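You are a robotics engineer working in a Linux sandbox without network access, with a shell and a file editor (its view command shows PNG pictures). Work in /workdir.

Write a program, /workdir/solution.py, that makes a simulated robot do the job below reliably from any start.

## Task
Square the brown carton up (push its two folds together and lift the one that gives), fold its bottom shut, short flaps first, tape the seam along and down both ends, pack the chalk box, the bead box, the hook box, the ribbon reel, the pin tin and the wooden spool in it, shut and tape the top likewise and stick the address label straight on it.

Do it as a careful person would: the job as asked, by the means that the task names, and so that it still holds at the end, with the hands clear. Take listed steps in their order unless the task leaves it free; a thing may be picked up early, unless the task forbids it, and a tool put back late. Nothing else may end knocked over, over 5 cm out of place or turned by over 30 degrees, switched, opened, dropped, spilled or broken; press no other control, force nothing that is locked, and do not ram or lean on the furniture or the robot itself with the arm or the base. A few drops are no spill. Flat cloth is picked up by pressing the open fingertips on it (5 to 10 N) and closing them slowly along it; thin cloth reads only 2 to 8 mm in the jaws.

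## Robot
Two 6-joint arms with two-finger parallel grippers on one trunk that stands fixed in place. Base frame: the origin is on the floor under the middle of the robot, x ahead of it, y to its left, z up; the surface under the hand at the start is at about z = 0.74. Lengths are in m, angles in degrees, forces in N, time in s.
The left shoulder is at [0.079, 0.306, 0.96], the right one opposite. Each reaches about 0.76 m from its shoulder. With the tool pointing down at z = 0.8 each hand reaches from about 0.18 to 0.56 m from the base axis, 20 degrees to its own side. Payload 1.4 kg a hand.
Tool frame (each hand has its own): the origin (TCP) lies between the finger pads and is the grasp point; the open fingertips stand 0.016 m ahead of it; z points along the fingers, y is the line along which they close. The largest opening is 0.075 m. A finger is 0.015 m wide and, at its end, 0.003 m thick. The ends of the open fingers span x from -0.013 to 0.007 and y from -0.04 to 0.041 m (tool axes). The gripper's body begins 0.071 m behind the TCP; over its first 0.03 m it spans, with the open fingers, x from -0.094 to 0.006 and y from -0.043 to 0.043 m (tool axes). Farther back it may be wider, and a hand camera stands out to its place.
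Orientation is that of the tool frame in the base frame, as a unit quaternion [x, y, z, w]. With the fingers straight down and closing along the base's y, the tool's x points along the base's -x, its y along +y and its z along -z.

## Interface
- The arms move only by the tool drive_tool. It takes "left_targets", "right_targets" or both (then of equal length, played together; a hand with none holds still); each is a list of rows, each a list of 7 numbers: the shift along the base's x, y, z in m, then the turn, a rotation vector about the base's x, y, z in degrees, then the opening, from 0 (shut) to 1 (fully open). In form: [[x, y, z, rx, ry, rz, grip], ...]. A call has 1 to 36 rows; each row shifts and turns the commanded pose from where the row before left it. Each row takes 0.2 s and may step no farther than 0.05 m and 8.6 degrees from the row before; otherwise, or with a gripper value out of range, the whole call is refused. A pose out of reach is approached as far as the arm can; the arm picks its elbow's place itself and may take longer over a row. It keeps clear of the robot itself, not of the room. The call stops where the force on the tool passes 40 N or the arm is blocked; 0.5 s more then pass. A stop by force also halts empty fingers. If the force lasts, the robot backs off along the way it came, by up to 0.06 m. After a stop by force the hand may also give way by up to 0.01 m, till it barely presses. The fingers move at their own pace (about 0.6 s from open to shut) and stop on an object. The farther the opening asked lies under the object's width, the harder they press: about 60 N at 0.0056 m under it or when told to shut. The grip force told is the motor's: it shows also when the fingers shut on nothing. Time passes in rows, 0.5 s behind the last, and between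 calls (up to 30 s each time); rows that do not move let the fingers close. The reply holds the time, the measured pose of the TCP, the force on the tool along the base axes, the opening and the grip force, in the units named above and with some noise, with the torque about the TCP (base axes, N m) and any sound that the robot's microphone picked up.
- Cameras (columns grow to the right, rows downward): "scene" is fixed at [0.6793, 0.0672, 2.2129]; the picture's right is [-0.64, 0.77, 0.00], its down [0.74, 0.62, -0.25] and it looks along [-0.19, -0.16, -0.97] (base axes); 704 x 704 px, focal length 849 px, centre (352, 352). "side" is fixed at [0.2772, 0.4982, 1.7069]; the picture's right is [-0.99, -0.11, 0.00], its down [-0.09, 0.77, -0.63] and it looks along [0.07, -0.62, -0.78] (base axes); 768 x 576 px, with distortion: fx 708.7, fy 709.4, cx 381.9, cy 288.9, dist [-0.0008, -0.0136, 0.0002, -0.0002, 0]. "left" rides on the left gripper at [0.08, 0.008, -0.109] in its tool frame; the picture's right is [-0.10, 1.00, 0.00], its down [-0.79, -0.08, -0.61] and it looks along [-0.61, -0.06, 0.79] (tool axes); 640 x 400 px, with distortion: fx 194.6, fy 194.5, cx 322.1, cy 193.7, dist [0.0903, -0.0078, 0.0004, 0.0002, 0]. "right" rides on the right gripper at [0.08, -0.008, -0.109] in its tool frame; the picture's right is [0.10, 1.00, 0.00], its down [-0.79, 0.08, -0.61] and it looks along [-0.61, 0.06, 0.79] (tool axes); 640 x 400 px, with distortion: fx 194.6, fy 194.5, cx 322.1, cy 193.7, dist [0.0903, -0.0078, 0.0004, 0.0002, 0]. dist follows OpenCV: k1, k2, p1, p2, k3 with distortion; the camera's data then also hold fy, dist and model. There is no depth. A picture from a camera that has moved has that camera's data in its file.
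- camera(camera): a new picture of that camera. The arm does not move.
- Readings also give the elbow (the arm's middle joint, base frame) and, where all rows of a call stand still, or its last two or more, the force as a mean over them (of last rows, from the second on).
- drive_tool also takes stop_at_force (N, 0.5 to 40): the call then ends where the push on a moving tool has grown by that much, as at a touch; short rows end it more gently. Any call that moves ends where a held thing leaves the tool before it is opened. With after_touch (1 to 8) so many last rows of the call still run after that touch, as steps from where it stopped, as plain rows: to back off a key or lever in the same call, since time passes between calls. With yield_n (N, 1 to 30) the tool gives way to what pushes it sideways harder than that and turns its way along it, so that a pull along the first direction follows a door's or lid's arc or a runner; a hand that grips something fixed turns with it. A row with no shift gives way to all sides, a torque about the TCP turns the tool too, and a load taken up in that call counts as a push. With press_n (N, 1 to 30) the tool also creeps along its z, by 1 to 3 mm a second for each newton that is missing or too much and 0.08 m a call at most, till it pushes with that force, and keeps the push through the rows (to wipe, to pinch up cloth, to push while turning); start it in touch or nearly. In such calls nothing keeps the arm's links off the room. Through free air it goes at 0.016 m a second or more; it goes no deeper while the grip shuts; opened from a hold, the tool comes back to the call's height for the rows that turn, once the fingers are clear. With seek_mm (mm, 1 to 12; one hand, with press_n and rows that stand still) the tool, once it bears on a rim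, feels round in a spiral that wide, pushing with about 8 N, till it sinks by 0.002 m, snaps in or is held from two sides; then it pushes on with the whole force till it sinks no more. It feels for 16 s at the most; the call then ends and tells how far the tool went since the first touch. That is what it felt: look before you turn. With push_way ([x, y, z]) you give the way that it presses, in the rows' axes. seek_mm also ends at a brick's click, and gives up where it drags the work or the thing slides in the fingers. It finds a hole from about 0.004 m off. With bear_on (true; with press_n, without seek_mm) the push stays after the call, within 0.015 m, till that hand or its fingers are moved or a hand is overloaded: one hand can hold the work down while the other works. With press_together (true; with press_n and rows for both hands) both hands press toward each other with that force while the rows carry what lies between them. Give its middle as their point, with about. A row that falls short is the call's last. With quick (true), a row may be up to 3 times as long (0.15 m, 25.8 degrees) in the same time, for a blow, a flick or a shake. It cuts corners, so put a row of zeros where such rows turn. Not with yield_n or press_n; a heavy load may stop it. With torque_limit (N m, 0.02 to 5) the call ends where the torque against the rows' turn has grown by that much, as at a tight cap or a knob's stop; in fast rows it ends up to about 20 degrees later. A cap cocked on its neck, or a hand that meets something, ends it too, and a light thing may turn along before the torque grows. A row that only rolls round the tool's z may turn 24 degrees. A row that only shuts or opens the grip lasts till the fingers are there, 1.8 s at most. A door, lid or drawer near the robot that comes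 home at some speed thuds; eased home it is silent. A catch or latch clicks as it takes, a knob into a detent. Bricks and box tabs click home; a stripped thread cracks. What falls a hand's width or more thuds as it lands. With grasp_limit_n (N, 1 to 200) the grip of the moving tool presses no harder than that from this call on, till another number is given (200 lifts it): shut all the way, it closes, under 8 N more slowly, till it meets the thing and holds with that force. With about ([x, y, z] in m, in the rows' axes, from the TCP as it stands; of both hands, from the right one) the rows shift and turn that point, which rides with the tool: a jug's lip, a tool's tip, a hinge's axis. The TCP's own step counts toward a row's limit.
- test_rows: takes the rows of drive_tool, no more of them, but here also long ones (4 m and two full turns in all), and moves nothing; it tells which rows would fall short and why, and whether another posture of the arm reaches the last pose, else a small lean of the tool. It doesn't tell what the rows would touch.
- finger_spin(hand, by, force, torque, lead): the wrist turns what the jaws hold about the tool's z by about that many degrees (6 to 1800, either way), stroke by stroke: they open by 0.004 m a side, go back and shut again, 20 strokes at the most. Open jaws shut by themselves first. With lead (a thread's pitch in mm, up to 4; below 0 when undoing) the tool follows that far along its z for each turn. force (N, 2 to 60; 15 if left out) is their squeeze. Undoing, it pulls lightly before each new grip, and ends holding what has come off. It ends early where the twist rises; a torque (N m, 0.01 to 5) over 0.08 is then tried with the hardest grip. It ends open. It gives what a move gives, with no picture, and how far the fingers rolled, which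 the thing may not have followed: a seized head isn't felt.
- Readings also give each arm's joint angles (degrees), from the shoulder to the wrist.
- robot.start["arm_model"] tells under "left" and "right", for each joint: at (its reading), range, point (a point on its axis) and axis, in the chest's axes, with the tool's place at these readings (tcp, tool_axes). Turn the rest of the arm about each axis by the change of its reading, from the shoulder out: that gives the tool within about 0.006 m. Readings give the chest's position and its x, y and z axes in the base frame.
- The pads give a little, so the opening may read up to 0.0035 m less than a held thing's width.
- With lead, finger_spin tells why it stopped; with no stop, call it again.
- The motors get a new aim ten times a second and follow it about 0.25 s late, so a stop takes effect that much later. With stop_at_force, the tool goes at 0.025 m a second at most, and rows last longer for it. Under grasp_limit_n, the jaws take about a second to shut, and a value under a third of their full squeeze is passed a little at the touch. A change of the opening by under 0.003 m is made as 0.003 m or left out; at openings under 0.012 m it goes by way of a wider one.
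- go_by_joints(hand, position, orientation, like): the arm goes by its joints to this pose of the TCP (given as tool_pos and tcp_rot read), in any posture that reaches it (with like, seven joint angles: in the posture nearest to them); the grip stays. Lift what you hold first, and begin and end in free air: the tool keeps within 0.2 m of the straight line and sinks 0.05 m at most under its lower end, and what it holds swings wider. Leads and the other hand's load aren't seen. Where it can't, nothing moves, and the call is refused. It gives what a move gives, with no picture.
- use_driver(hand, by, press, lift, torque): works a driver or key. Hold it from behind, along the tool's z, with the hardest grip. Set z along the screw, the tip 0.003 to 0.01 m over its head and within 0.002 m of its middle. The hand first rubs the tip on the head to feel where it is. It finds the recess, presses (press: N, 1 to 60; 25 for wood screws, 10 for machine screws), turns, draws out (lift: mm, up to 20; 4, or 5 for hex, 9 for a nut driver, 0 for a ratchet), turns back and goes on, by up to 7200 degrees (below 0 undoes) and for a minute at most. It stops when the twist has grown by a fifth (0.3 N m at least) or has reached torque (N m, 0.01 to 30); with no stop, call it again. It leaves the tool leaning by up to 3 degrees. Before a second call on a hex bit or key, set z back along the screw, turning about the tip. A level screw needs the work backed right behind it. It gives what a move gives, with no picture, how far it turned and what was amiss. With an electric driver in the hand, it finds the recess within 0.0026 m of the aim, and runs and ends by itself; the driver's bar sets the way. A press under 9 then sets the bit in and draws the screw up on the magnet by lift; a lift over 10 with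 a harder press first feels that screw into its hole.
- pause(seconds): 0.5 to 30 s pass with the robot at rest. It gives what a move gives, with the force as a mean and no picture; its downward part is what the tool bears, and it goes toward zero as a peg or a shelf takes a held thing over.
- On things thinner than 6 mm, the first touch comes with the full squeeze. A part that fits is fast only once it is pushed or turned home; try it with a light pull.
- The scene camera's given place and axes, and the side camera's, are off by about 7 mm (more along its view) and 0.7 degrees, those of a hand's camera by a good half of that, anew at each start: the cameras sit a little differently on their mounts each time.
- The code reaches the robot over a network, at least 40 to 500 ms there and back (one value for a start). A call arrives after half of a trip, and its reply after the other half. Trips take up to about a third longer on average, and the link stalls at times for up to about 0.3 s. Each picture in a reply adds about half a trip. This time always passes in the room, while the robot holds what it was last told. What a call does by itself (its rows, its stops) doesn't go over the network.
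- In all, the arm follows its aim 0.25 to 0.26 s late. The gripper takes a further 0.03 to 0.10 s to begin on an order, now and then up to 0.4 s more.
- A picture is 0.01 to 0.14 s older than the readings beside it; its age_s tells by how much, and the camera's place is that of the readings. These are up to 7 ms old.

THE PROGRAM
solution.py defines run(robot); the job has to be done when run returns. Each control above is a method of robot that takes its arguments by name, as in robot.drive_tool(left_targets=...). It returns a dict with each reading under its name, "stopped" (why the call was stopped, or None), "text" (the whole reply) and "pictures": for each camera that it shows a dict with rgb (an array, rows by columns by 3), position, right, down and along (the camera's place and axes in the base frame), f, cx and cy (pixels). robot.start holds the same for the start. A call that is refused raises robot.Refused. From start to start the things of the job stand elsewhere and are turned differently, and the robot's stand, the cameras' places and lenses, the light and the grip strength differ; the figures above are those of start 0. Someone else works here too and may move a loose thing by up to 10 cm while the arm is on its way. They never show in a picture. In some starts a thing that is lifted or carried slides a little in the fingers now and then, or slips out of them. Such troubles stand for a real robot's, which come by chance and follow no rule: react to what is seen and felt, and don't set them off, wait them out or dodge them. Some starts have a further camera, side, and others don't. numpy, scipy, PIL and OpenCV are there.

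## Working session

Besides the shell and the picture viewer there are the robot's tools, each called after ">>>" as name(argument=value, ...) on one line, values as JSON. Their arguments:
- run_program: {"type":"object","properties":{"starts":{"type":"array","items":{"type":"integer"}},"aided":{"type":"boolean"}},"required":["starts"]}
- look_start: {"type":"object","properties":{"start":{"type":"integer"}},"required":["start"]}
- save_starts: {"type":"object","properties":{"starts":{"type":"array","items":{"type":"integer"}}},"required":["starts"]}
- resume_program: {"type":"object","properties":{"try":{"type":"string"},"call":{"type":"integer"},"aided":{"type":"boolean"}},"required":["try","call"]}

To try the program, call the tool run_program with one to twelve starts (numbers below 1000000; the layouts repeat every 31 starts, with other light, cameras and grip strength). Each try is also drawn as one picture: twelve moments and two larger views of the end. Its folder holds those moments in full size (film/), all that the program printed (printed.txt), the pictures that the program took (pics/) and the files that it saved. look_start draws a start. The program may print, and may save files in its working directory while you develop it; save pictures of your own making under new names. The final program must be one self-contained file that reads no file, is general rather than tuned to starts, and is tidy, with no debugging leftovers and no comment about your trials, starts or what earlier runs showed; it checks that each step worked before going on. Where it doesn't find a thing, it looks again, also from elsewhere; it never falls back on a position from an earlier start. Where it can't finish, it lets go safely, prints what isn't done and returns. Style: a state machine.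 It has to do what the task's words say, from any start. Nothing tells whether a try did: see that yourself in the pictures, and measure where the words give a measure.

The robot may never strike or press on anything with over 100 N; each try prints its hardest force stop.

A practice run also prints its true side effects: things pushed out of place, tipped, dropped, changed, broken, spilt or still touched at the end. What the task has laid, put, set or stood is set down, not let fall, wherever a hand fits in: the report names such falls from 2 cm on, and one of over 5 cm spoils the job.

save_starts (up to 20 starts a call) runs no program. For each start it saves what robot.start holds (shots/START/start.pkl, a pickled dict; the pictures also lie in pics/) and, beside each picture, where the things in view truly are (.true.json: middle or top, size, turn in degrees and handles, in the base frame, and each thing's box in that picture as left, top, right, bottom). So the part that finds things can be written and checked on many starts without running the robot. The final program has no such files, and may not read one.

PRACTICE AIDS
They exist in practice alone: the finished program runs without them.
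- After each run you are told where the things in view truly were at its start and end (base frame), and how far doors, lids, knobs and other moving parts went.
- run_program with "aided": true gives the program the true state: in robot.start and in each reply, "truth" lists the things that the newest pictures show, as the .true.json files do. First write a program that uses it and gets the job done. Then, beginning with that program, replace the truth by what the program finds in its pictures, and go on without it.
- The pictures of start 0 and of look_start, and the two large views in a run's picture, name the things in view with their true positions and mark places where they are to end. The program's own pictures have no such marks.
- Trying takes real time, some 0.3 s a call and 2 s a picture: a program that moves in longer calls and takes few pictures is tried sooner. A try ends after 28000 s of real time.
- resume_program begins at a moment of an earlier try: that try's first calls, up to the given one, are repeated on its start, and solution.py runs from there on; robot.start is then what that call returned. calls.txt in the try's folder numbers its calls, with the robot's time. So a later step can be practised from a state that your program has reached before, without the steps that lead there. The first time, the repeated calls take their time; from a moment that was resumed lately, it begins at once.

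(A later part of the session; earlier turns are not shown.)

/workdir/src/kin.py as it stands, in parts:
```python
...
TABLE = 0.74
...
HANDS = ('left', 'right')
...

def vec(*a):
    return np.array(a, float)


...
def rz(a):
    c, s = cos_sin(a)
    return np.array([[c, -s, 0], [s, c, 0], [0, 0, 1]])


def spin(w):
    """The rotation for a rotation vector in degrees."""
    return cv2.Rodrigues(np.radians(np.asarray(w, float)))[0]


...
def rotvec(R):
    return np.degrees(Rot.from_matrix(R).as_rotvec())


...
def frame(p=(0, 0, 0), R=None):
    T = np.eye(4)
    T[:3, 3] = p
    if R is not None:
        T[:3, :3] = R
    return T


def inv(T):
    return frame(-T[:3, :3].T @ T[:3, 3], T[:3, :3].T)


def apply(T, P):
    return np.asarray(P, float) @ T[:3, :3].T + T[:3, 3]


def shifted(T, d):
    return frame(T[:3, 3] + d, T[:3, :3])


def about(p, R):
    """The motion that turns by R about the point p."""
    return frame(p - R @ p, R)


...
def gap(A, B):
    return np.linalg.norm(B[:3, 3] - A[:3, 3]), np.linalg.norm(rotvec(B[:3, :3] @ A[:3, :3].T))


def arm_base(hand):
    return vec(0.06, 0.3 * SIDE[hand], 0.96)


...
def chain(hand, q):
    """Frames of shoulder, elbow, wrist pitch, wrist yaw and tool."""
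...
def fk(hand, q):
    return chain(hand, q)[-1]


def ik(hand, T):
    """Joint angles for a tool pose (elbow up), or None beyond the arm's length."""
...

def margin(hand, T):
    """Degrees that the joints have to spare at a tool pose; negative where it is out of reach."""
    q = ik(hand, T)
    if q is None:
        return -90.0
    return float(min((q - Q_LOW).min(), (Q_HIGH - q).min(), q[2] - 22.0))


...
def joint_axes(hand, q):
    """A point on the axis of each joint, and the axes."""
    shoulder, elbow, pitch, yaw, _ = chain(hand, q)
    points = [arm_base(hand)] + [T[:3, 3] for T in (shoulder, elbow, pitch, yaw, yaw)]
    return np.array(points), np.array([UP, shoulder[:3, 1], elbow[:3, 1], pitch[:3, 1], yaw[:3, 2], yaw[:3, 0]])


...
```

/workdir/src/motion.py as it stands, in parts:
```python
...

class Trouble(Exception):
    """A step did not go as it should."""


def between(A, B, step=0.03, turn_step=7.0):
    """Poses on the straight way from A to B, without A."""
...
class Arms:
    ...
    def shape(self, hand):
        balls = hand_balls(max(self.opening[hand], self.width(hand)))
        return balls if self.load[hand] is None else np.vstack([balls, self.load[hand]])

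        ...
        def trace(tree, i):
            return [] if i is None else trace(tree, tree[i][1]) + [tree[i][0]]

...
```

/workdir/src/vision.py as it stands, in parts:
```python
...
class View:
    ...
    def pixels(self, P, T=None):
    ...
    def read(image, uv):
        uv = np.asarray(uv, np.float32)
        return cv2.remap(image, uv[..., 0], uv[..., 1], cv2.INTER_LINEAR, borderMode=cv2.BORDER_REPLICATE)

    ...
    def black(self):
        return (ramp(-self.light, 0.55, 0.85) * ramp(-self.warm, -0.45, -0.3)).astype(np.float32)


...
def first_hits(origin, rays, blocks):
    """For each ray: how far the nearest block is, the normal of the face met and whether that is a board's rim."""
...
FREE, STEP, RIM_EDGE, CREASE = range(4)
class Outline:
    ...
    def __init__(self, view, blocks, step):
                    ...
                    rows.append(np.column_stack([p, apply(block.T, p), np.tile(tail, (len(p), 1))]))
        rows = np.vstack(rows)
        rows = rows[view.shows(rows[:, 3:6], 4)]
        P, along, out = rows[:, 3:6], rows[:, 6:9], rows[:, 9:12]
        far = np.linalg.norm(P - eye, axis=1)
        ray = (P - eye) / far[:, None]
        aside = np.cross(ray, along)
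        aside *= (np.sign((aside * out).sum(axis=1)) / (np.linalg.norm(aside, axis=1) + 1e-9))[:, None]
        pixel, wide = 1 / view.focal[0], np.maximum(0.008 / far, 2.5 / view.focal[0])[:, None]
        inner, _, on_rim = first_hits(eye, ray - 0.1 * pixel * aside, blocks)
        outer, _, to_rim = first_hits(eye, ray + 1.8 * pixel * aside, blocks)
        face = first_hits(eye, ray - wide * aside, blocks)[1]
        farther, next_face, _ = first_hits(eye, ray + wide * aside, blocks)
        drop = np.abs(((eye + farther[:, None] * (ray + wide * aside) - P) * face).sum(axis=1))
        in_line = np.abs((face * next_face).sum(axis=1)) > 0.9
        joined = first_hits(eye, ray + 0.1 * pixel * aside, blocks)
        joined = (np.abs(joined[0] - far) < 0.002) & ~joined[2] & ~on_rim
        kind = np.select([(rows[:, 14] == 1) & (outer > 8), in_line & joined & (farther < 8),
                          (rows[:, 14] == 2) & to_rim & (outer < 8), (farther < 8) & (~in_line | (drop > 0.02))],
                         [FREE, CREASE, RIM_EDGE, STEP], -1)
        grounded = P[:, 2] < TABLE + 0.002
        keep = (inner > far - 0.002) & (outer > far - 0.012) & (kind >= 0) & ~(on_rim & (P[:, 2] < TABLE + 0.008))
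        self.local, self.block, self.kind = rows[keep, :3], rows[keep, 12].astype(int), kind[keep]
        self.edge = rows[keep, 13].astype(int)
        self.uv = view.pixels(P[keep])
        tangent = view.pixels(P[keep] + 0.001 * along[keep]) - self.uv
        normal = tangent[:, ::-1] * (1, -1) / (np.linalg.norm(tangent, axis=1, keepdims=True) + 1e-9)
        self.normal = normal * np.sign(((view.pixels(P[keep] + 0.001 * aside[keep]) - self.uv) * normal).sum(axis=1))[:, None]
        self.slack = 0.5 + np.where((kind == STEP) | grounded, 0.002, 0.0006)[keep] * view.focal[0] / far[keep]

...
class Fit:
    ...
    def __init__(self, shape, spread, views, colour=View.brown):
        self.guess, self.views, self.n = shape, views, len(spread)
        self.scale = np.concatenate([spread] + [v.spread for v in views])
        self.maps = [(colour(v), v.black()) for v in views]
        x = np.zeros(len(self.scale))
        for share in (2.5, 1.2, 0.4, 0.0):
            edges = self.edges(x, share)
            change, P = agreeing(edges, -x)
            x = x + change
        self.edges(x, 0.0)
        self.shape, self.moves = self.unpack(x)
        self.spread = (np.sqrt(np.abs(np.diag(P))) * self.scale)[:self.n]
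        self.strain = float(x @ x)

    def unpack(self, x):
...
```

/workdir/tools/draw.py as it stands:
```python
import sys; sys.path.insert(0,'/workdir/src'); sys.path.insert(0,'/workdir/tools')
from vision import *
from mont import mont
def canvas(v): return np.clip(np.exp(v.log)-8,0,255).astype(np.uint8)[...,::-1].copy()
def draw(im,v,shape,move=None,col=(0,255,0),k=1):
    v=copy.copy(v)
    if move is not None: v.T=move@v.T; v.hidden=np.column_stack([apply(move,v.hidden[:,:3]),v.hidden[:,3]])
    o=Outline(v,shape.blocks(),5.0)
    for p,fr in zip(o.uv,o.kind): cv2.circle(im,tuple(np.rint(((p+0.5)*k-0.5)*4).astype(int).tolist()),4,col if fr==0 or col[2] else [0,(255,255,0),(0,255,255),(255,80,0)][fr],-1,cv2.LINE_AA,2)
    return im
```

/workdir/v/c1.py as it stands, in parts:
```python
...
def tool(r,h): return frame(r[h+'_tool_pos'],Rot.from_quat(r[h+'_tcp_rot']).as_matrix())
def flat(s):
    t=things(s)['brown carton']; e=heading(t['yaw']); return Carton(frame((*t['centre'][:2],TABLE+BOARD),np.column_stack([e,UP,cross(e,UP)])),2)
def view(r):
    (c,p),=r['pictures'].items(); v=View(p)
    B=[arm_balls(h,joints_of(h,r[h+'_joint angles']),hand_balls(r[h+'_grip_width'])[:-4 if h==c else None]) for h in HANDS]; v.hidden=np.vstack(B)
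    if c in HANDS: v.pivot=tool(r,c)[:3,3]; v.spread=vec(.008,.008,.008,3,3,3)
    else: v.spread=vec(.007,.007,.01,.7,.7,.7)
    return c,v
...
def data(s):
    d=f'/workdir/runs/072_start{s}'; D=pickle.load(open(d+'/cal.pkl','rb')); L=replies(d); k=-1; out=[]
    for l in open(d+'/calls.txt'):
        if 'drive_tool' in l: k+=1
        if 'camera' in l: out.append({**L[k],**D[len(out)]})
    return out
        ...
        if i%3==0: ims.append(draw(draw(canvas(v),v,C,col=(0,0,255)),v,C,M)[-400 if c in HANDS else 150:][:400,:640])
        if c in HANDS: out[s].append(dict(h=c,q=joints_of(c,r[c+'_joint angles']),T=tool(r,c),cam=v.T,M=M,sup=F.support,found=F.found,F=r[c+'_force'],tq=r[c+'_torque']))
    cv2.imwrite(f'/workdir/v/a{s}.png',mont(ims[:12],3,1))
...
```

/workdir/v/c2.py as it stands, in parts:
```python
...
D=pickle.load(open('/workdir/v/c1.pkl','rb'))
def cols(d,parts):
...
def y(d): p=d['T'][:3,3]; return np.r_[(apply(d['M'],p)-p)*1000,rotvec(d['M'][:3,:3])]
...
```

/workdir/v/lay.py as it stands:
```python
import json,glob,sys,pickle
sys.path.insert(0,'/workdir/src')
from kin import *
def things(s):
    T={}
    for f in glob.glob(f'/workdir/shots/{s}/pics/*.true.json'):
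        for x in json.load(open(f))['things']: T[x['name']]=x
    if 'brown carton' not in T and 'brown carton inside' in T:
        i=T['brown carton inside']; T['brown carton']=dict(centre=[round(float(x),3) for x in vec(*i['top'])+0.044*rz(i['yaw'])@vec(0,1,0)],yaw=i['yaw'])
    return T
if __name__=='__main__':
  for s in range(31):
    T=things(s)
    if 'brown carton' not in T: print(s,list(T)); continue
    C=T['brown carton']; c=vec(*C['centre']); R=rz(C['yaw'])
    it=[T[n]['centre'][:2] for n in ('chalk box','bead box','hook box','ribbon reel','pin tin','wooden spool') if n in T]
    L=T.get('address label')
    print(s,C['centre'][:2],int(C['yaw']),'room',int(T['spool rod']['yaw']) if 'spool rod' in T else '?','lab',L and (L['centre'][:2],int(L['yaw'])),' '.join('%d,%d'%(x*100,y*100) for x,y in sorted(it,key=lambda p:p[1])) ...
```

View /workdir/v/a.png

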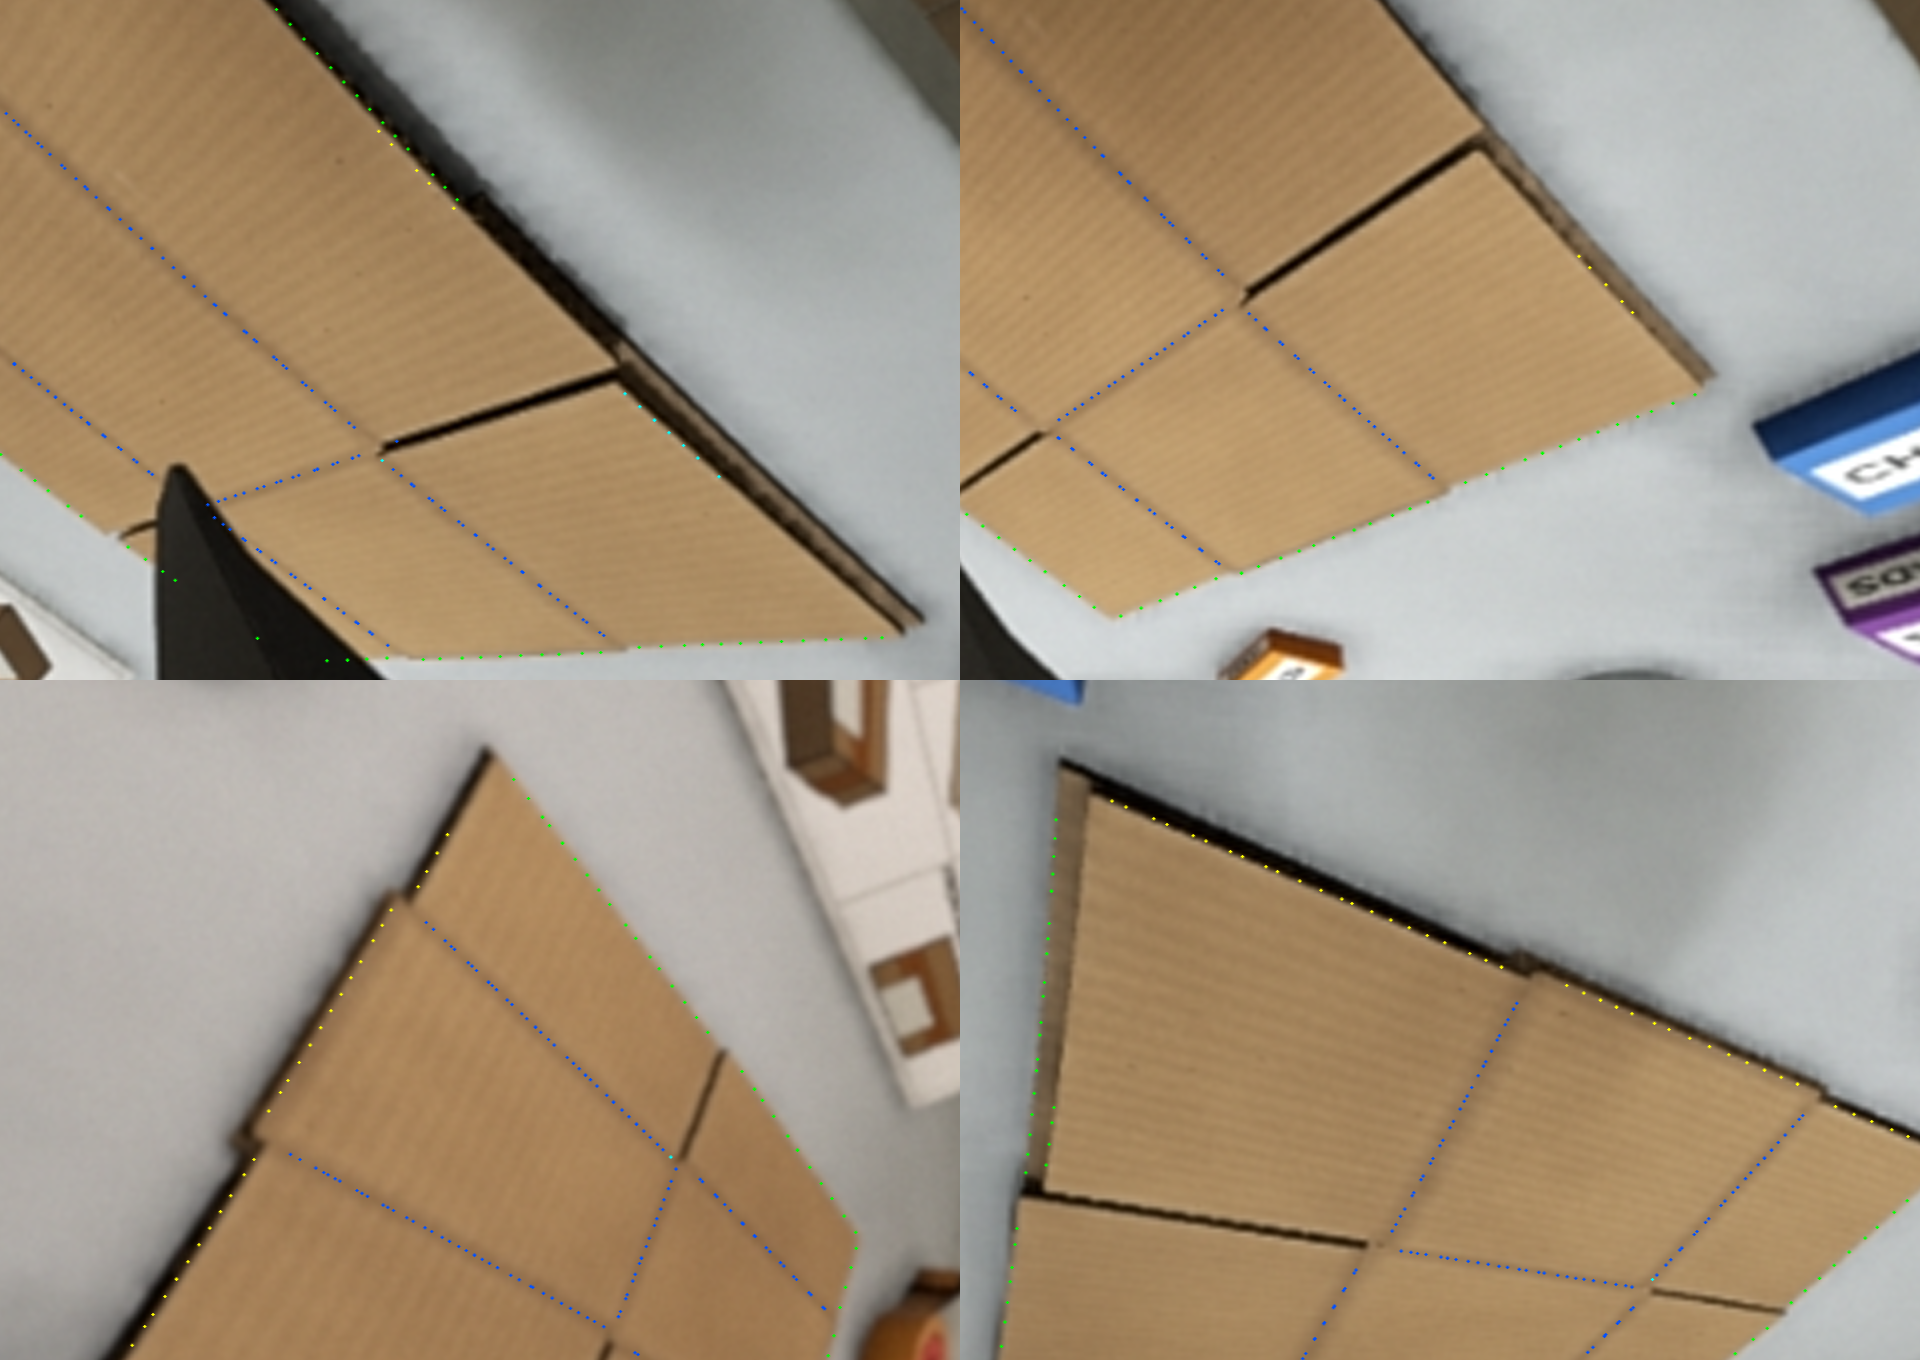

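```bash
cd /workdir && python3 - <<'E'
s=open('src/vision.py').read()
a=s.index("        pixel, wide = 1 / view.focal[0]"); b=s.index("        self.local, self.block")
s=s[:a]+'''        pixel, wide = 1 / view.focal[0], np.maximum(0.008 / far, 2.5 / view.focal[0])[:, None]
        (_, face, _), (_, _, broad_rim), (inner, _, on_rim), (next_to, _, to_rim), (outer, _, _), (farther, next_face, _) = (
            first_hits(eye, ray + s * aside, blocks) for s in (-wide, -pixel, -0.1 * pixel, 0.1 * pixel, 1.8 * pixel, wide))
        drop = np.abs(((eye + farther[:, None] * (ray + wide * aside) - P) * face).sum(axis=1))
        in_line = np.abs((face * next_face).sum(axis=1)) > 0.9
        joined = (np.abs(next_to - far) < 0.002) & ~to_rim & ~on_rim
        beside, _, rim_beside = first_hits(eye, ray + pixel * aside, blocks)
        kind = np.select([(rows[:, 14] == 1) & (outer > 8), in_line & joined & (farther < 8),
                          (rows[:, 14] == 2) & rim_beside & (beside < 8), (farther < 8) & (~in_line | (drop > 0.02))],
                         [FREE, CREASE, RIM_EDGE, STEP], -1)
        grounded = P[:, 2] < TABLE + 0.002
        keep = (inner > far - 0.002) & (outer > far - 0.012) & (kind >= 0) & ~(broad_rim & (P[:, 2] < TABLE + 0.008))
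'''+s[b:]
s=s.replace("        self.strain = float(x @ x)\n","        self.strain, self.x, self.P = float(x @ x), x, P\n")
open('src/vision.py','w').write(s)
s=open('v/c1.py').read().replace("found=F.found,","found=F.found,P=F.P[-6:,-6:],x=F.x[-6:],").replace("vec(.008,.008,.008,3,3,3)","vec(.015,.015,.015,4,4,4)")
open('v/c1.py','w').write(s)
E
cd v && python3 c1.py >/dev/null; cat > c5.py <<'E'
from c2 import *
sc=vec(15,15,15,4,4,4)
for parts in (['off','mount'],['off','mount','base'],['off','mount','sag','base'],['off','mount','gain','base'],['off','mount','sag','gain','base']):
  E=[];X=[]
  for s in D:
    for h in HANDS:
        ds=[d for d in D[s] if d['h']==h and d['found']>90 and d['sup']>0.7]
        W=[np.linalg.cholesky(np.linalg.inv(d['P']*np.outer(sc,sc)+np.diag(vec(.7,.7,.7,.1,.1,.1)**2))).T for d in ds]
        A=[np.hstack(cols(d,parts)[0]) for d in ds]; Y=[y(d) for d in ds]
        def sol(ix): a=np.vstack([W[i]@A[i] for i in ix]); return np.linalg.solve(a.T@a+np.eye(a.shape[1]),a.T@np.concatenate([W[i]@Y[i] for i in ix]))
        x=sol(range(len(ds)))
        for i in range(len(ds)):
            E.append((Y[i]-A[i]@sol([j for j in range(len(ds)) if np.abs(ds[j]['q']-ds[i]['q']).max()>4]))); X.append(np.sum((W[i]@E[-1])**2))
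            if len(parts)==4 and 'sag' in parts and s==16 and h=='right': print(E[-1],np.sqrt(np.diag(ds[i]['P']))*sc,round(X[-1]))
        if len(parts)==4 and 'sag' in parts:
            c,k=cols(ds[0],parts); print('  ',s,h,len(ds),*[p*kk for p,kk in zip(np.split(x,np.cumsum([a.shape[1] for a in c])[:-1]),k)])
  print(parts,'  LOO rms',np.sqrt(np.mean(np.square(E),0)),np.median(X),np.mean(X))
E
python3 c5.py
```

```text
['off', 'mount']   LOO rms [3.72 3.03 3.77 0.47 0.47 0.51] 17.990436235577718 25.38133546742948
['off', 'mount', 'base']   LOO rms [1.89 2.31 2.77 0.36 0.31 0.3 ] 7.8817654918546065 9.176468086078085
   16 left 17 [-0.43 -0.08 -0.31  3.7   2.36  1.71] [-0.68 -0.01  0.71 -0.22  0.    0.8 ] [ 0.05  0.07  0.53  0.99 -0.02] [ 4.31 -1.22 -1.44 -0.83 -1.26 -0.08]
[-1.23 -1.49 -5.    0.84 -0.5   0.19] [2.43 3.08 2.28 0.5  0.5  0.27] 11
[-1.27  0.03  2.69  0.21  0.    0.46] [1.22 1.16 1.71 0.24 0.31 0.21] 7
[-0.12 -1.57 -3.66 -0.47 -0.27 -0.03] [1.18 0.98 1.35 0.19 0.33 0.13] 7
[-1.59  0.04 -4.1  -0.44 -0.14  0.19] [1.21 1.07 1.45 0.19 0.35 0.14] 11
[-0.45 -1.04 -3.88 -0.46 -0.26  0.01] [1.21 1.01 1.38 0.19 0.34 0.13] 7
[ 2.46 -3.2   0.56  0.45  0.35  0.46] [1.44 3.25 1.49 0.45 0.35 0.32] 6
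[-1.42 -2.03  1.46  0.02 -0.15 -0.15] [3.43 3.89 3.23 0.61 0.64 0.3 ] 7
[-0.04  0.94 -1.75 -0.11  0.03 -0.39] [0.68 1.16 0.98 0.25 0.26 0.28] 7
[-0.19  1.18 -1.65 -0.04 -0.02 -0.29] [0.68 1.17 0.98 0.25 0.26 0.28] 6
[ 0.2   0.41 -1.61 -0.11 -0.05 -0.55] [0.68 1.19 0.98 0.25 0.26 0.29] 9
[-1.28  0.1  -0.24  0.08 -0.25  0.18] [2.19 2.01 2.79 0.41 0.56 0.27] 1
[ 0.4  -2.3   0.16  0.35 -0.08  0.15] [1.71 3.03 1.14 0.47 0.41 0.26] 1
[-0.64 -1.37 -0.35  0.37 -0.08  0.14] [0.89 1.52 1.71 0.34 0.34 0.28] 3
[-0.27 -0.96 -0.73 -0.03  0.01 -0.09] [1.84 3.89 1.92 0.54 0.47 0.38] 2
[ 1.74 -1.51 -4.69  0.36 -0.84  0.57] [1.28 1.43 2.04 0.35 0.37 0.33] 14
[-0.88  0.18  1.95  0.19 -0.01  0.08] [0.77 1.61 1.39 0.33 0.3  0.25] 4
[-0.34  0.35  1.46 -0.07  0.11 -0.06] [0.77 2.24 0.77 0.42 0.3  0.31] 2
   16 right 17 [-0.34  0.2   0.19  2.95  1.65 -0.94] [ 0.13 -0.24  0.3   0.03  0.17 -0.36] [0.05 0.03 0.45 0.92 0.15] [ 3.79 -0.52 -1.07  0.4  -2.23 -0.06]
   3 left 17 [ 0.74 -0.28 -0.33 -0.65 -1.55 -0.04] [-0.65  0.19  0.26 -0.12  0.12 -0.01] [0.05 0.12 0.29 0.77 0.09] [-1.5  -0.42 -0.28  0.72 -1.19  0.13]
   3 right 15 [ 0.26 -0.12  0.09 -1.71  0.65 -1.7 ] [ 0.97  0.04 -1.54  0.14  0.17 -0.76] [0.05 0.23 0.11 0.97 0.19] [-0.49 -0.96  0.97 -0.16 -1.53  0.05]
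   21 left 16 [-0.04 -0.21  0.19 -1.64  0.06  0.46] [-1.09 -1.37  0.27  0.44 -0.14  0.45] [0.05 0.04 0.08 0.47 0.03] [-1.36 -1.16 -0.31  0.3  -1.42 -0.01]
   21 right 17 [ 0.5   0.2   0.73 -0.64 -1.76  0.24] [-0.48  0.32 -0.3   0.59 -0.36  0.07] [0.05 0.06 0.14 0.33 0.14] [ 0.5   0.67 -0.3   0.16 -2.75  0.09]
   8 left 16 [-0.57  0.24 -0.73  3.4   0.41  0.34] [ 0.21 -1.43  1.01  0.08  0.52  0.44] [0.03 0.09 0.79 0.84 0.03] [ 4.99  0.92 -1.55  0.3  -1.28 -0.1 ]
   8 right 17 [-0.01  0.88 -0.13  3.56 -0.94 -1.87] [-0.3   0.39  1.21 -0.26 -0.04 -0.86] [-0.02  0.07  0.35  0.58 -0.04] [ 3.53  1.72  0.07 -0.11 -1.97 -0.  ]
['off', 'mount', 'sag', 'base']   LOO rms [1.91 2.26 2.69 0.33 0.29 0.29] 6.050607081172691 7.679355716636416
['off', 'mount', 'gain', 'base']   LOO rms [2.06 2.38 2.78 0.34 0.31 0.3 ] 6.4708892234641855 9.198863206957895
['off', 'mount', 'sag', 'gain', 'base']   LOO rms [2.01 2.32 2.74 0.33 0.3  0.29] 6.114534249019386 8.256624421567853
```

```bash
cd /workdir
cat > src/calib.py <<'E'
from vision import *


# ---------------------------------------------------------------- from readings to true poses

class Truing:
    """How an arm's true pose differs from its readings.

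    The numbers are the joints' offsets (6) and their sag in degrees per N m (5), the shift and turn
    of the arm's base (6) and those of the camera on its mount (6)."""

    USUAL = vec(0, 0, 0, 0, 0, 0, 0.05, 0.09, 0.5, 0.7, 0.2, 0, 0, 0, 0, -1.6, 0, 0, 0, 0, 0, 0, 0)
    SPREAD = vec(0.6, 0.6, 0.6, 2.5, 2.0, 2.0, 0.04, 0.08, 0.4, 0.4, 0.3,
                 0.004, 0.002, 0.003, 0.7, 0.8, 0.4, 0.002, 0.002, 0.002, 0.4, 0.4, 0.5)
    MASSES = [(1.4, (0, 0, 0.13)), (1.0, (0.12, 0, 0.05)), (0.45, (0.05, 0, 0.03)), (0.4, (0.02, 0, 0)),
              (0.45, (-0.035, 0, -0.1))]

    def __init__(self, hand, change=0.0):
        self.hand = hand
        x = self.USUAL + self.SPREAD * change
        self.offsets, self.sag = x[:6], np.r_[0, x[6:11]]
        self.base = shifted(about(arm_base(hand), spin(x[14:17])), x[11:14])
        self.mount = frame(x[17:20], spin(x[20:]))

    def bend(self, q):
        points, ways = joint_axes(self.hand, q)
        torque = np.zeros(6)
        for n, (link, (mass, at)) in enumerate(zip(chain(self.hand, q), self.MASSES), 2):
            lever = apply(link, at) - points[:n]
            torque[:n] += 9.8 * mass * (lever[:, 0] * ways[:n, 1] - lever[:, 1] * ways[:n, 0])
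        return self.offsets + self.sag * torque

    def true(self, T):
        q = reach(self.hand, T)
        return self.base @ fk(self.hand, q + self.bend(q))

    def read(self, T):
        q = reach(self.hand, inv(self.base) @ T)
        return fk(self.hand, q - self.bend(q - self.bend(q)))


def twist(M, p):
    """The shift of the point p and the turn that a motion makes."""
    return np.r_[apply(M, p) - p, rotvec(M[:3, :3])]


def calibrate(sightings, middle):
    """Finds both arms' truings, and the motion from where the flat carton was thought to lie to where it does.

    A sighting is a hand, its read pose, its pose as fitted to the carton's picture and that fit's covariance."""
    n = len(Truing.USUAL)
    weights = [np.linalg.cholesky(np.linalg.inv(P + np.diag([0.0008 ** 2] * 3 + [0.12 ** 2] * 3))).T
               for _, _, _, P in sightings]

    def unpack(x):
        slide = shifted(about(middle, rz(1.5 * x[-1])), vec(0.015 * x[-3], 0.015 * x[-2], 0))
        return {h: Truing(h, x[i * n:i * n + n]) for i, h in enumerate(HANDS)}, slide

    def misses(x):
        truing, slide = unpack(x)
        return np.array([W @ twist(truing[h].true(read) @ truing[h].mount @ inv(slide @ seen), seen[:3, 3])
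                         for (h, read, seen, _), W in zip(sightings, weights)])

    x = np.zeros(2 * n + 3)
    miss = misses(x)
    J = np.stack([(misses(step) - miss) / 0.2 for step in 0.2 * np.eye(len(x))], axis=-1)
    for k in range(7):
        trust = 1 / np.sqrt(1 + (k > 0) * (miss ** 2).sum(axis=1) / 25)
        A, b = (J * trust[:, None, None]).reshape(-1, len(x)), (miss * trust[:, None]).ravel()
        x -= np.linalg.solve(A.T @ A + np.eye(len(x)), A.T @ b + x)
        miss = misses(x)
    return *unpack(x), (miss ** 2).sum(axis=1)
E
python3 - <<'E'
s=open('/workdir/src/kin.py').read()
s=s.replace('''def margin(hand, T):''','''def reach(hand, T):
    q = ik(hand, T)
    if q is None:
        raise Trouble('a pose is out of the reach of the %s arm' % hand)
    return q


def margin(hand, T):''').replace('''def vec(*a):''','''class Trouble(Exception):
    """A step did not go as it should."""


def vec(*a):''').replace('''    q = ik(hand, T)
    points, ways = joint_axes(hand, q)
    torque''','''    q = reach(hand, T)
    points, ways = joint_axes(hand, q)
    torque''').replace("    return np.degrees(Rot.from_matrix(R).as_rotvec())",'''    w = vec(R[2, 1] - R[1, 2], R[0, 2] - R[2, 0], R[1, 0] - R[0, 1]) / 2
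    s, c = math.sqrt(w @ w), (np.trace(R) - 1) / 2
    if c < -0.9:
        return np.degrees(Rot.from_matrix(R).as_rotvec())
    return w * math.degrees(math.atan2(s, c)) / max(s, 1e-12)''')
open('/workdir/src/kin.py','w').write(s)
s=open('/workdir/src/motion.py').read().replace('''class Trouble(Exception):
    """A step did not go as it should."""


''','')
open('/workdir/src/motion.py','w').write(s)
E
cat > v/c6.py <<'E'
import sys,pickle,time; sys.path.insert(0,'/workdir/src')
from calib import *
from c1 import flat
np.set_printoptions(precision=2,suppress=True,linewidth=200)
D=pickle.load(open('/workdir/v/c1.pkl','rb')); sc=vec(.015,.015,.015,4,4,4)
def sights(s): return [(d['h'],d['T'],d['M']@d['T'],d['P']*np.outer(sc,sc)) for d in D[s] if d['found']>90]
if __name__=='__main__':
  for n in (3,5,8,13):
    E=[]
    for s in D:
        S=sights(s); U=[]
        for h in HANDS:
            u=[]
            for x in S:
                if x[0]==h and (not u or gap(u[-1][1],x[1])[0]>0.02): u.append(x)
            U+=u[:n]
        t=time.time(); tr,slide,m=calibrate(U,flat(s).middle)
        if n==8: print(s,twist(slide,flat(s).middle)*(1e3,1e3,1e3,1,1,1),np.round(m),round(time.time()-t,2),gap(tr['left'].true(tr['left'].read(S[-1][1])),S[-1][1]))
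        E+=[twist(tr[h].true(r)@tr[h].mount@inv(slide@T),T[:3,3]) for h,r,T,_ in S if n==13 or not any(gap(r,u[1])[0]<0.02 for u in U)]
    print(n,np.sqrt(np.mean(np.square(E),0))*(1e3,1e3,1e3,1,1,1))
E
cd v && python3 c6.py; cd ..; cat runs/048*/printed.txt runs/054*/printed.txt | cut -c1-220; ls runs/049*/pics runs/069*/pics | grep png | tr '\n' ' '
```

```text
3 [2.38 2.45 3.31 0.33 0.27 0.32]
5 [2.16 2.16 2.94 0.35 0.28 0.34]
16 [-12.29   4.67   0.     0.     0.     0.06] [4. 3. 1. 6. 9. 4. 4. 1. 4. 4. 1. 2. 2. 2. 1. 1.] 0.16 (np.float64(8.880082206343726e-07), np.float64(0.00025241863303268315))
3 [ 4.    0.1   0.    0.    0.   -0.28] [ 4.  5.  3.  6.  1.  3.  2.  1.  1.  1.  2. 11.  6. 18.  2.  3.] 0.16 (np.float64(1.3471881877081484e-07), np.float64(4.221426580614699e-05))
21 [-0.27 -2.09  0.    0.    0.   -0.47] [ 3.  1.  2.  4.  2.  2.  1.  2.  2. 10.  2.  2.  1.  3.  4.  2.] 0.17 (np.float64(1.0862533256228081e-07), np.float64(1.712663745607765e-05))
8 [-13.8   -1.76   0.     0.     0.     0.31] [ 4.  2.  5.  2.  2.  5.  5.  3.  1.  2.  2.  2.  8.  1. 14.  3.] 0.16 (np.float64(1.1914986741161096e-06), np.float64(0.00029106650836715787))
8 [1.46 2.17 2.56 0.38 0.27 0.32]
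13 [1.65 1.83 2.45 0.28 0.22 0.25]
C [0.348, -0.166, 0.866] y-67.0 t90 | backB 0.5 | frontB 0.4 | leftB 81.9 | leftT -0.0 | leftW 87.4 | rightB 92.1
sidebend F 8 (20, -1)
[-1.   0.8  0.4] C [0.359, -0.162, 0.866] y-66.0 t90 | backB 1.0 | frontB 0.4 | leftB 77.5 | leftT -0.0 | leftW 87.4 | rightB 92.0
[ 2.4 -0.5  3.5] C [0.37, -0.183, 0.866] y-63.0 t81 | backB 73.9 | frontB -1.0 | leftB 89.3 | leftT -0.0 | leftW 92.4 | rightB 91.8
C [0.365, -0.174, 0.866] y-62.0 t90 | backB 37.0 | frontB -1.0 | leftB 85.4 | leftT 0.0 | leftW 89.8 | rightB 91.7
sidebend N 18 (20, 1)
[-0.7  0.9  0.4] C [0.378, -0.166, 0.866] y-62.0 t90 | backB 36.6 | frontB -2.6 | frontT 0.7 | leftB 82.2 | leftT 0.0 | leftW 87.4 | rightB 91.7
[ 0.1 -1.3  3.2] C [0.411, -0.174, 0.871] y-57.0 t90 | backB 28.2 | frontB 75.8 | leftB 89.3 | leftT 0.0 | leftW 87.4 | rightB 91.6
C [0.4, -0.168, 0.866] y-59.0 t90 | backB 28.2 | frontB 38.1 | leftB 88.5 | leftT 0.0 | leftW 87.4 | rightB 91.6
[(25.83981864302821, 1), (30.160181356971776, -1)]
C [0.408, -0.196, 0.866] y-57.0 t90 | backB 42.4 | frontB 36.2 | leftB 88.4 | rightB 91.5 | red tape gun [0.587, -0.339, 1.082] y-173.0 t86
 l [ 0.443 -0.188  1.012] err [ 3 -1 22] F [-3.1, 3.5, 6.7] w 0.0094
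C [0.402, -0.204, 0.866] y-57.0 t90 | backB 43.2 | frontB 52.4 | leftB 87.0 | rightB 91.5 | red tape gun [0.587, -0.339, 1.082] y-173.0 t86
 l [ 0.441 -0.191  0.993] err [ 1 -4 32] F [-1.7, -0.6, 8.9] w 0.0094
C [0.406, -0.201, 0.866] y-57.0 t90 | backB 65.0 | frontB 66.8 | leftB 88.1 | rightB 91.5 | red tape gun [0.587, -0.339, 1.082] y-173.0 t86
 l [ 0.441 -0.191  0.981] err [ 1 -3 33] F [-2.9, 1.6, 10.9] w 0.0094
 l [ 0.442 -0.191  0.974] err [ 1 -3 37] F [-2.9, 0.2, 9.9] w 0.0094
 l [ 0.442 -0.191  0.97 ] err [ 2 -4 46] F [-5.0, 4.0, 14.6] w 0.0094
 l [ 0.442 -0.192  0.972] err [ 2 -5 59] F [-4.9, 4.8, 17.7] w 0.0094
 l [ 0.442 -0.193  0.974] err [ 2 -5 73] F [-4.9, 6.2, 20.7] w 0.0094
C [0.412, -0.208, 0.866] y-57.0 t90 | backB 87.6 | frontB 90.3 | leftB 90.0 | rightB 91.5 | red tape gun [0.587, -0.339, 1.082] y-173.0 t86
248_left.png 253_left.png 259_left.png 263_left.png 275_right.png 282_right.png 283_scene.png 443_left.png 452_scene.png 459_scene.png 461_left.png 465_right.png 468_scene.png 470_scene.png 472_scene.png 474_scene.png 476_scene.png 478_scene.png 480_scene.png 482_scene.png 
```

```bash
cd /workdir && python3 - <<'E'
s=open('/workdir/src/calib.py').read()
s=s.replace('''        self.base = shifted(about(arm_base(hand), spin(x[14:17])), x[11:14])
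''','''        read, bent = fk(hand, self.HOME)[:3, 3], fk(hand, self.HOME + self.bend(self.HOME))[:3, 3]
        self.base = shifted(about(bent, spin(x[14:17])), read - bent + x[11:14])
''').replace('''    MASSES = [''','''    HOME = vec(0, 7, 103, 70, 0, 0)
    MASSES = [''').replace("0.004, 0.002, 0.003, 0.7, 0.8, 0.4","0.003, 0.003, 0.004, 0.7, 0.8, 0.4")
open('/workdir/src/calib.py','w').write(s)
E
cat > v/c7.py <<'E'
from c6 import *
import calib
for it in range(6):
    X=[];M=[]
    for s in D:
        got=[]; T0=calib.Truing.__init__
        def spy(self,hand,change=0.0): T0(self,hand,change); self.x=self.USUAL+self.SPREAD*change
        calib.Truing.__init__=spy
        tr,slide,m=calibrate(sights(s),flat(s).middle); calib.Truing.__init__=T0; X+=[tr[h].x for h in HANDS]; M+=list(m)
        if it in(0,5): print(twist(slide,flat(s).middle)*(1e3,1e3,1e3,1,1,1))
    X=np.array(X); k=np.ones(23); k[11:14]=k[17:20]=1000
    for i in (1,2,6,7,8,9,10,11,13,15): Truing.USUAL[i]=X[:,i].mean()
    print(np.mean(M))
print(X*k); print(Truing.USUAL*k)
E
cd v && python3 c7.py
```

```text
[ 2.   -1.25  0.    0.    0.    0.03]
[ 1.27  0.85  0.    0.    0.   -0.34]
[-0.25  1.37  0.    0.    0.   -0.1 ]
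[2.61 1.21 0.   0.   0.   0.43]
3.667926479537468
3.628587789045596
3.613212333934884
3.605934385879656
3.6021252861679876
[ 3.06 -1.18  0.    0.    0.    0.04]
[ 2.21  0.73  0.    0.    0.   -0.35]
[ 0.72  1.33  0.    0.    0.   -0.09]
[3.55 1.09 0.   0.   0.   0.41]
3.5998951295976123
[[-0.29 -0.24 -0.12  3.95  2.37  2.29  0.06  0.06  0.47  1.46  0.29  0.32 -0.12 -1.44 -0.59 -0.79 -0.13 -2.65 -0.24  1.62 -0.21  0.04  0.15]
 [-0.13  0.23  0.18  2.92  1.6  -1.14  0.07  0.07  0.48  1.58  0.3   1.49 -0.64 -0.24  0.3  -1.29 -0.06  1.21 -0.4   0.84  0.05  0.24 -0.07]
 [ 0.33  0.05 -0.18 -0.65 -1.57 -0.01  0.05  0.06  0.44  1.35  0.3   1.73 -0.14  0.02  0.09 -0.81  0.14 -2.77  0.64  1.71 -0.12  0.18 -0.03]
 [-0.07  0.25  0.24 -1.66  0.64 -2.27  0.04  0.12  0.5   1.54  0.28  0.83 -0.26  0.21  0.   -0.91 -0.03  3.49  0.62 -4.52  0.14  0.26 -0.18]
 [-0.05  0.1   0.12 -1.67  0.01  0.62  0.05  0.04  0.15  1.21  0.31  1.86 -1.38 -1.05  0.01 -0.85 -0.02 -4.51 -5.11  1.6   0.48 -0.13  0.25]
 [ 0.3   0.33  0.39 -0.51 -1.79  0.28  0.07  0.09  0.31  1.18  0.28  0.48  1.2  -1.3   0.15 -1.44  0.13 -1.54  0.81 -0.17  0.62 -0.33  0.  ]
 [-0.21 -0.04 -0.42  3.73  0.33  0.36  0.05  0.08  0.62  1.46  0.3   1.81 -0.65 -1.29 -0.04 -0.85 -0.09  0.67 -5.56  2.86  0.12  0.53  0.28]
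 [ 0.23  0.42  0.18  3.63 -1.07 -2.56  0.03  0.07  0.39  1.46  0.26  0.39  0.13  0.84  0.24 -1.14  0.1   0.23  2.33  2.59 -0.15  0.01 -0.27]]
[ 0.    0.14  0.05  0.    0.    0.    0.05  0.07  0.42  1.4   0.29  1.11  0.   -0.53  0.   -1.01  0.    0.    0.    0.    0.    0.    0.  ]
```

```bash
cd /workdir && python3 - <<'E'
s=open('/workdir/src/calib.py').read()
a=s.index('    USUAL ='); b=s.index('    HOME =')
s=s[:a]+'''    USUAL = vec(0, 0.1, 0, 0, 0, 0, 0.05, 0.08, 0.5, 1.35, 0.3, 0, 0, 0, 0, -1.0, 0, 0, 0, 0, 0, 0, 0)
    SPREAD = vec(0.4, 0.4, 0.4, 2.5, 2.0, 2.0, 0.04, 0.06, 0.3, 0.3, 0.3,
                 0.002, 0.002, 0.002, 0.5, 0.5, 0.3, 0.003, 0.003, 0.003, 0.4, 0.4, 0.4)
'''+s[b:]
open('/workdir/src/calib.py','w').write(s)
E
cat > v/c8.py <<'E'
from c6 import *
from c1 import data,view,tool
for s in D:
    tr,slide,m=calibrate(sights(s),flat(s).middle); R=data(s)
    for h in HANDS:
        out=[]
        for r in R:
            if h in r['pictures'] and r[h+'_grip_width']>0.07:
                c,v=view(r); T=tool(r,h); v.T=tr[h].mount@inv(T)@v.T; row=[]
                for sg in (-1,1):
                    u=v.pixels(vec(0.003,sg*0.0385,0.014)); i,j=int(u[1]),int(u[0]); m=v.black()[i-12:i+16,j-12:j+13]>0.5
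                    ys,xs=np.nonzero(m)
                    if len(ys)==0: row+=[99,99]; continue
                    top=ys<=ys.min()+3; row+=[xs[top].mean()+j-12-u[0],ys[top].mean()+i-12-u[1]]
                out.append(row)
        print(s,h,np.median(out,0),tr[h].mount[:3,3]*1000)
E
cd v && python3 c8.py
```

```text
16 left [-2.34 -1.6   0.16 -1.56] [-2.7  -0.33  2.03]
16 right [-1.8  -1.07  0.84 -0.62] [ 1.27 -0.39  1.  ]
3 left [-1.35 -2.45  0.57 -2.37] [-2.9   0.69  1.92]
3 right [-0.67 -0.37  0.99  0.26] [ 3.73  0.8  -5.08]
21 left [-1.06 -9.53  3.99 -1.67] [-4.75 -5.37  2.07]
21 right [-2.26 -0.86  1.58 -0.54] [-1.58  0.84  0.22]
8 left [-1.4  -0.33  0.94 -1.33] [ 0.68 -5.86  3.16]
8 right [-2.02 -1.95  0.03 -0.84] [0.15 2.56 2.83]
```

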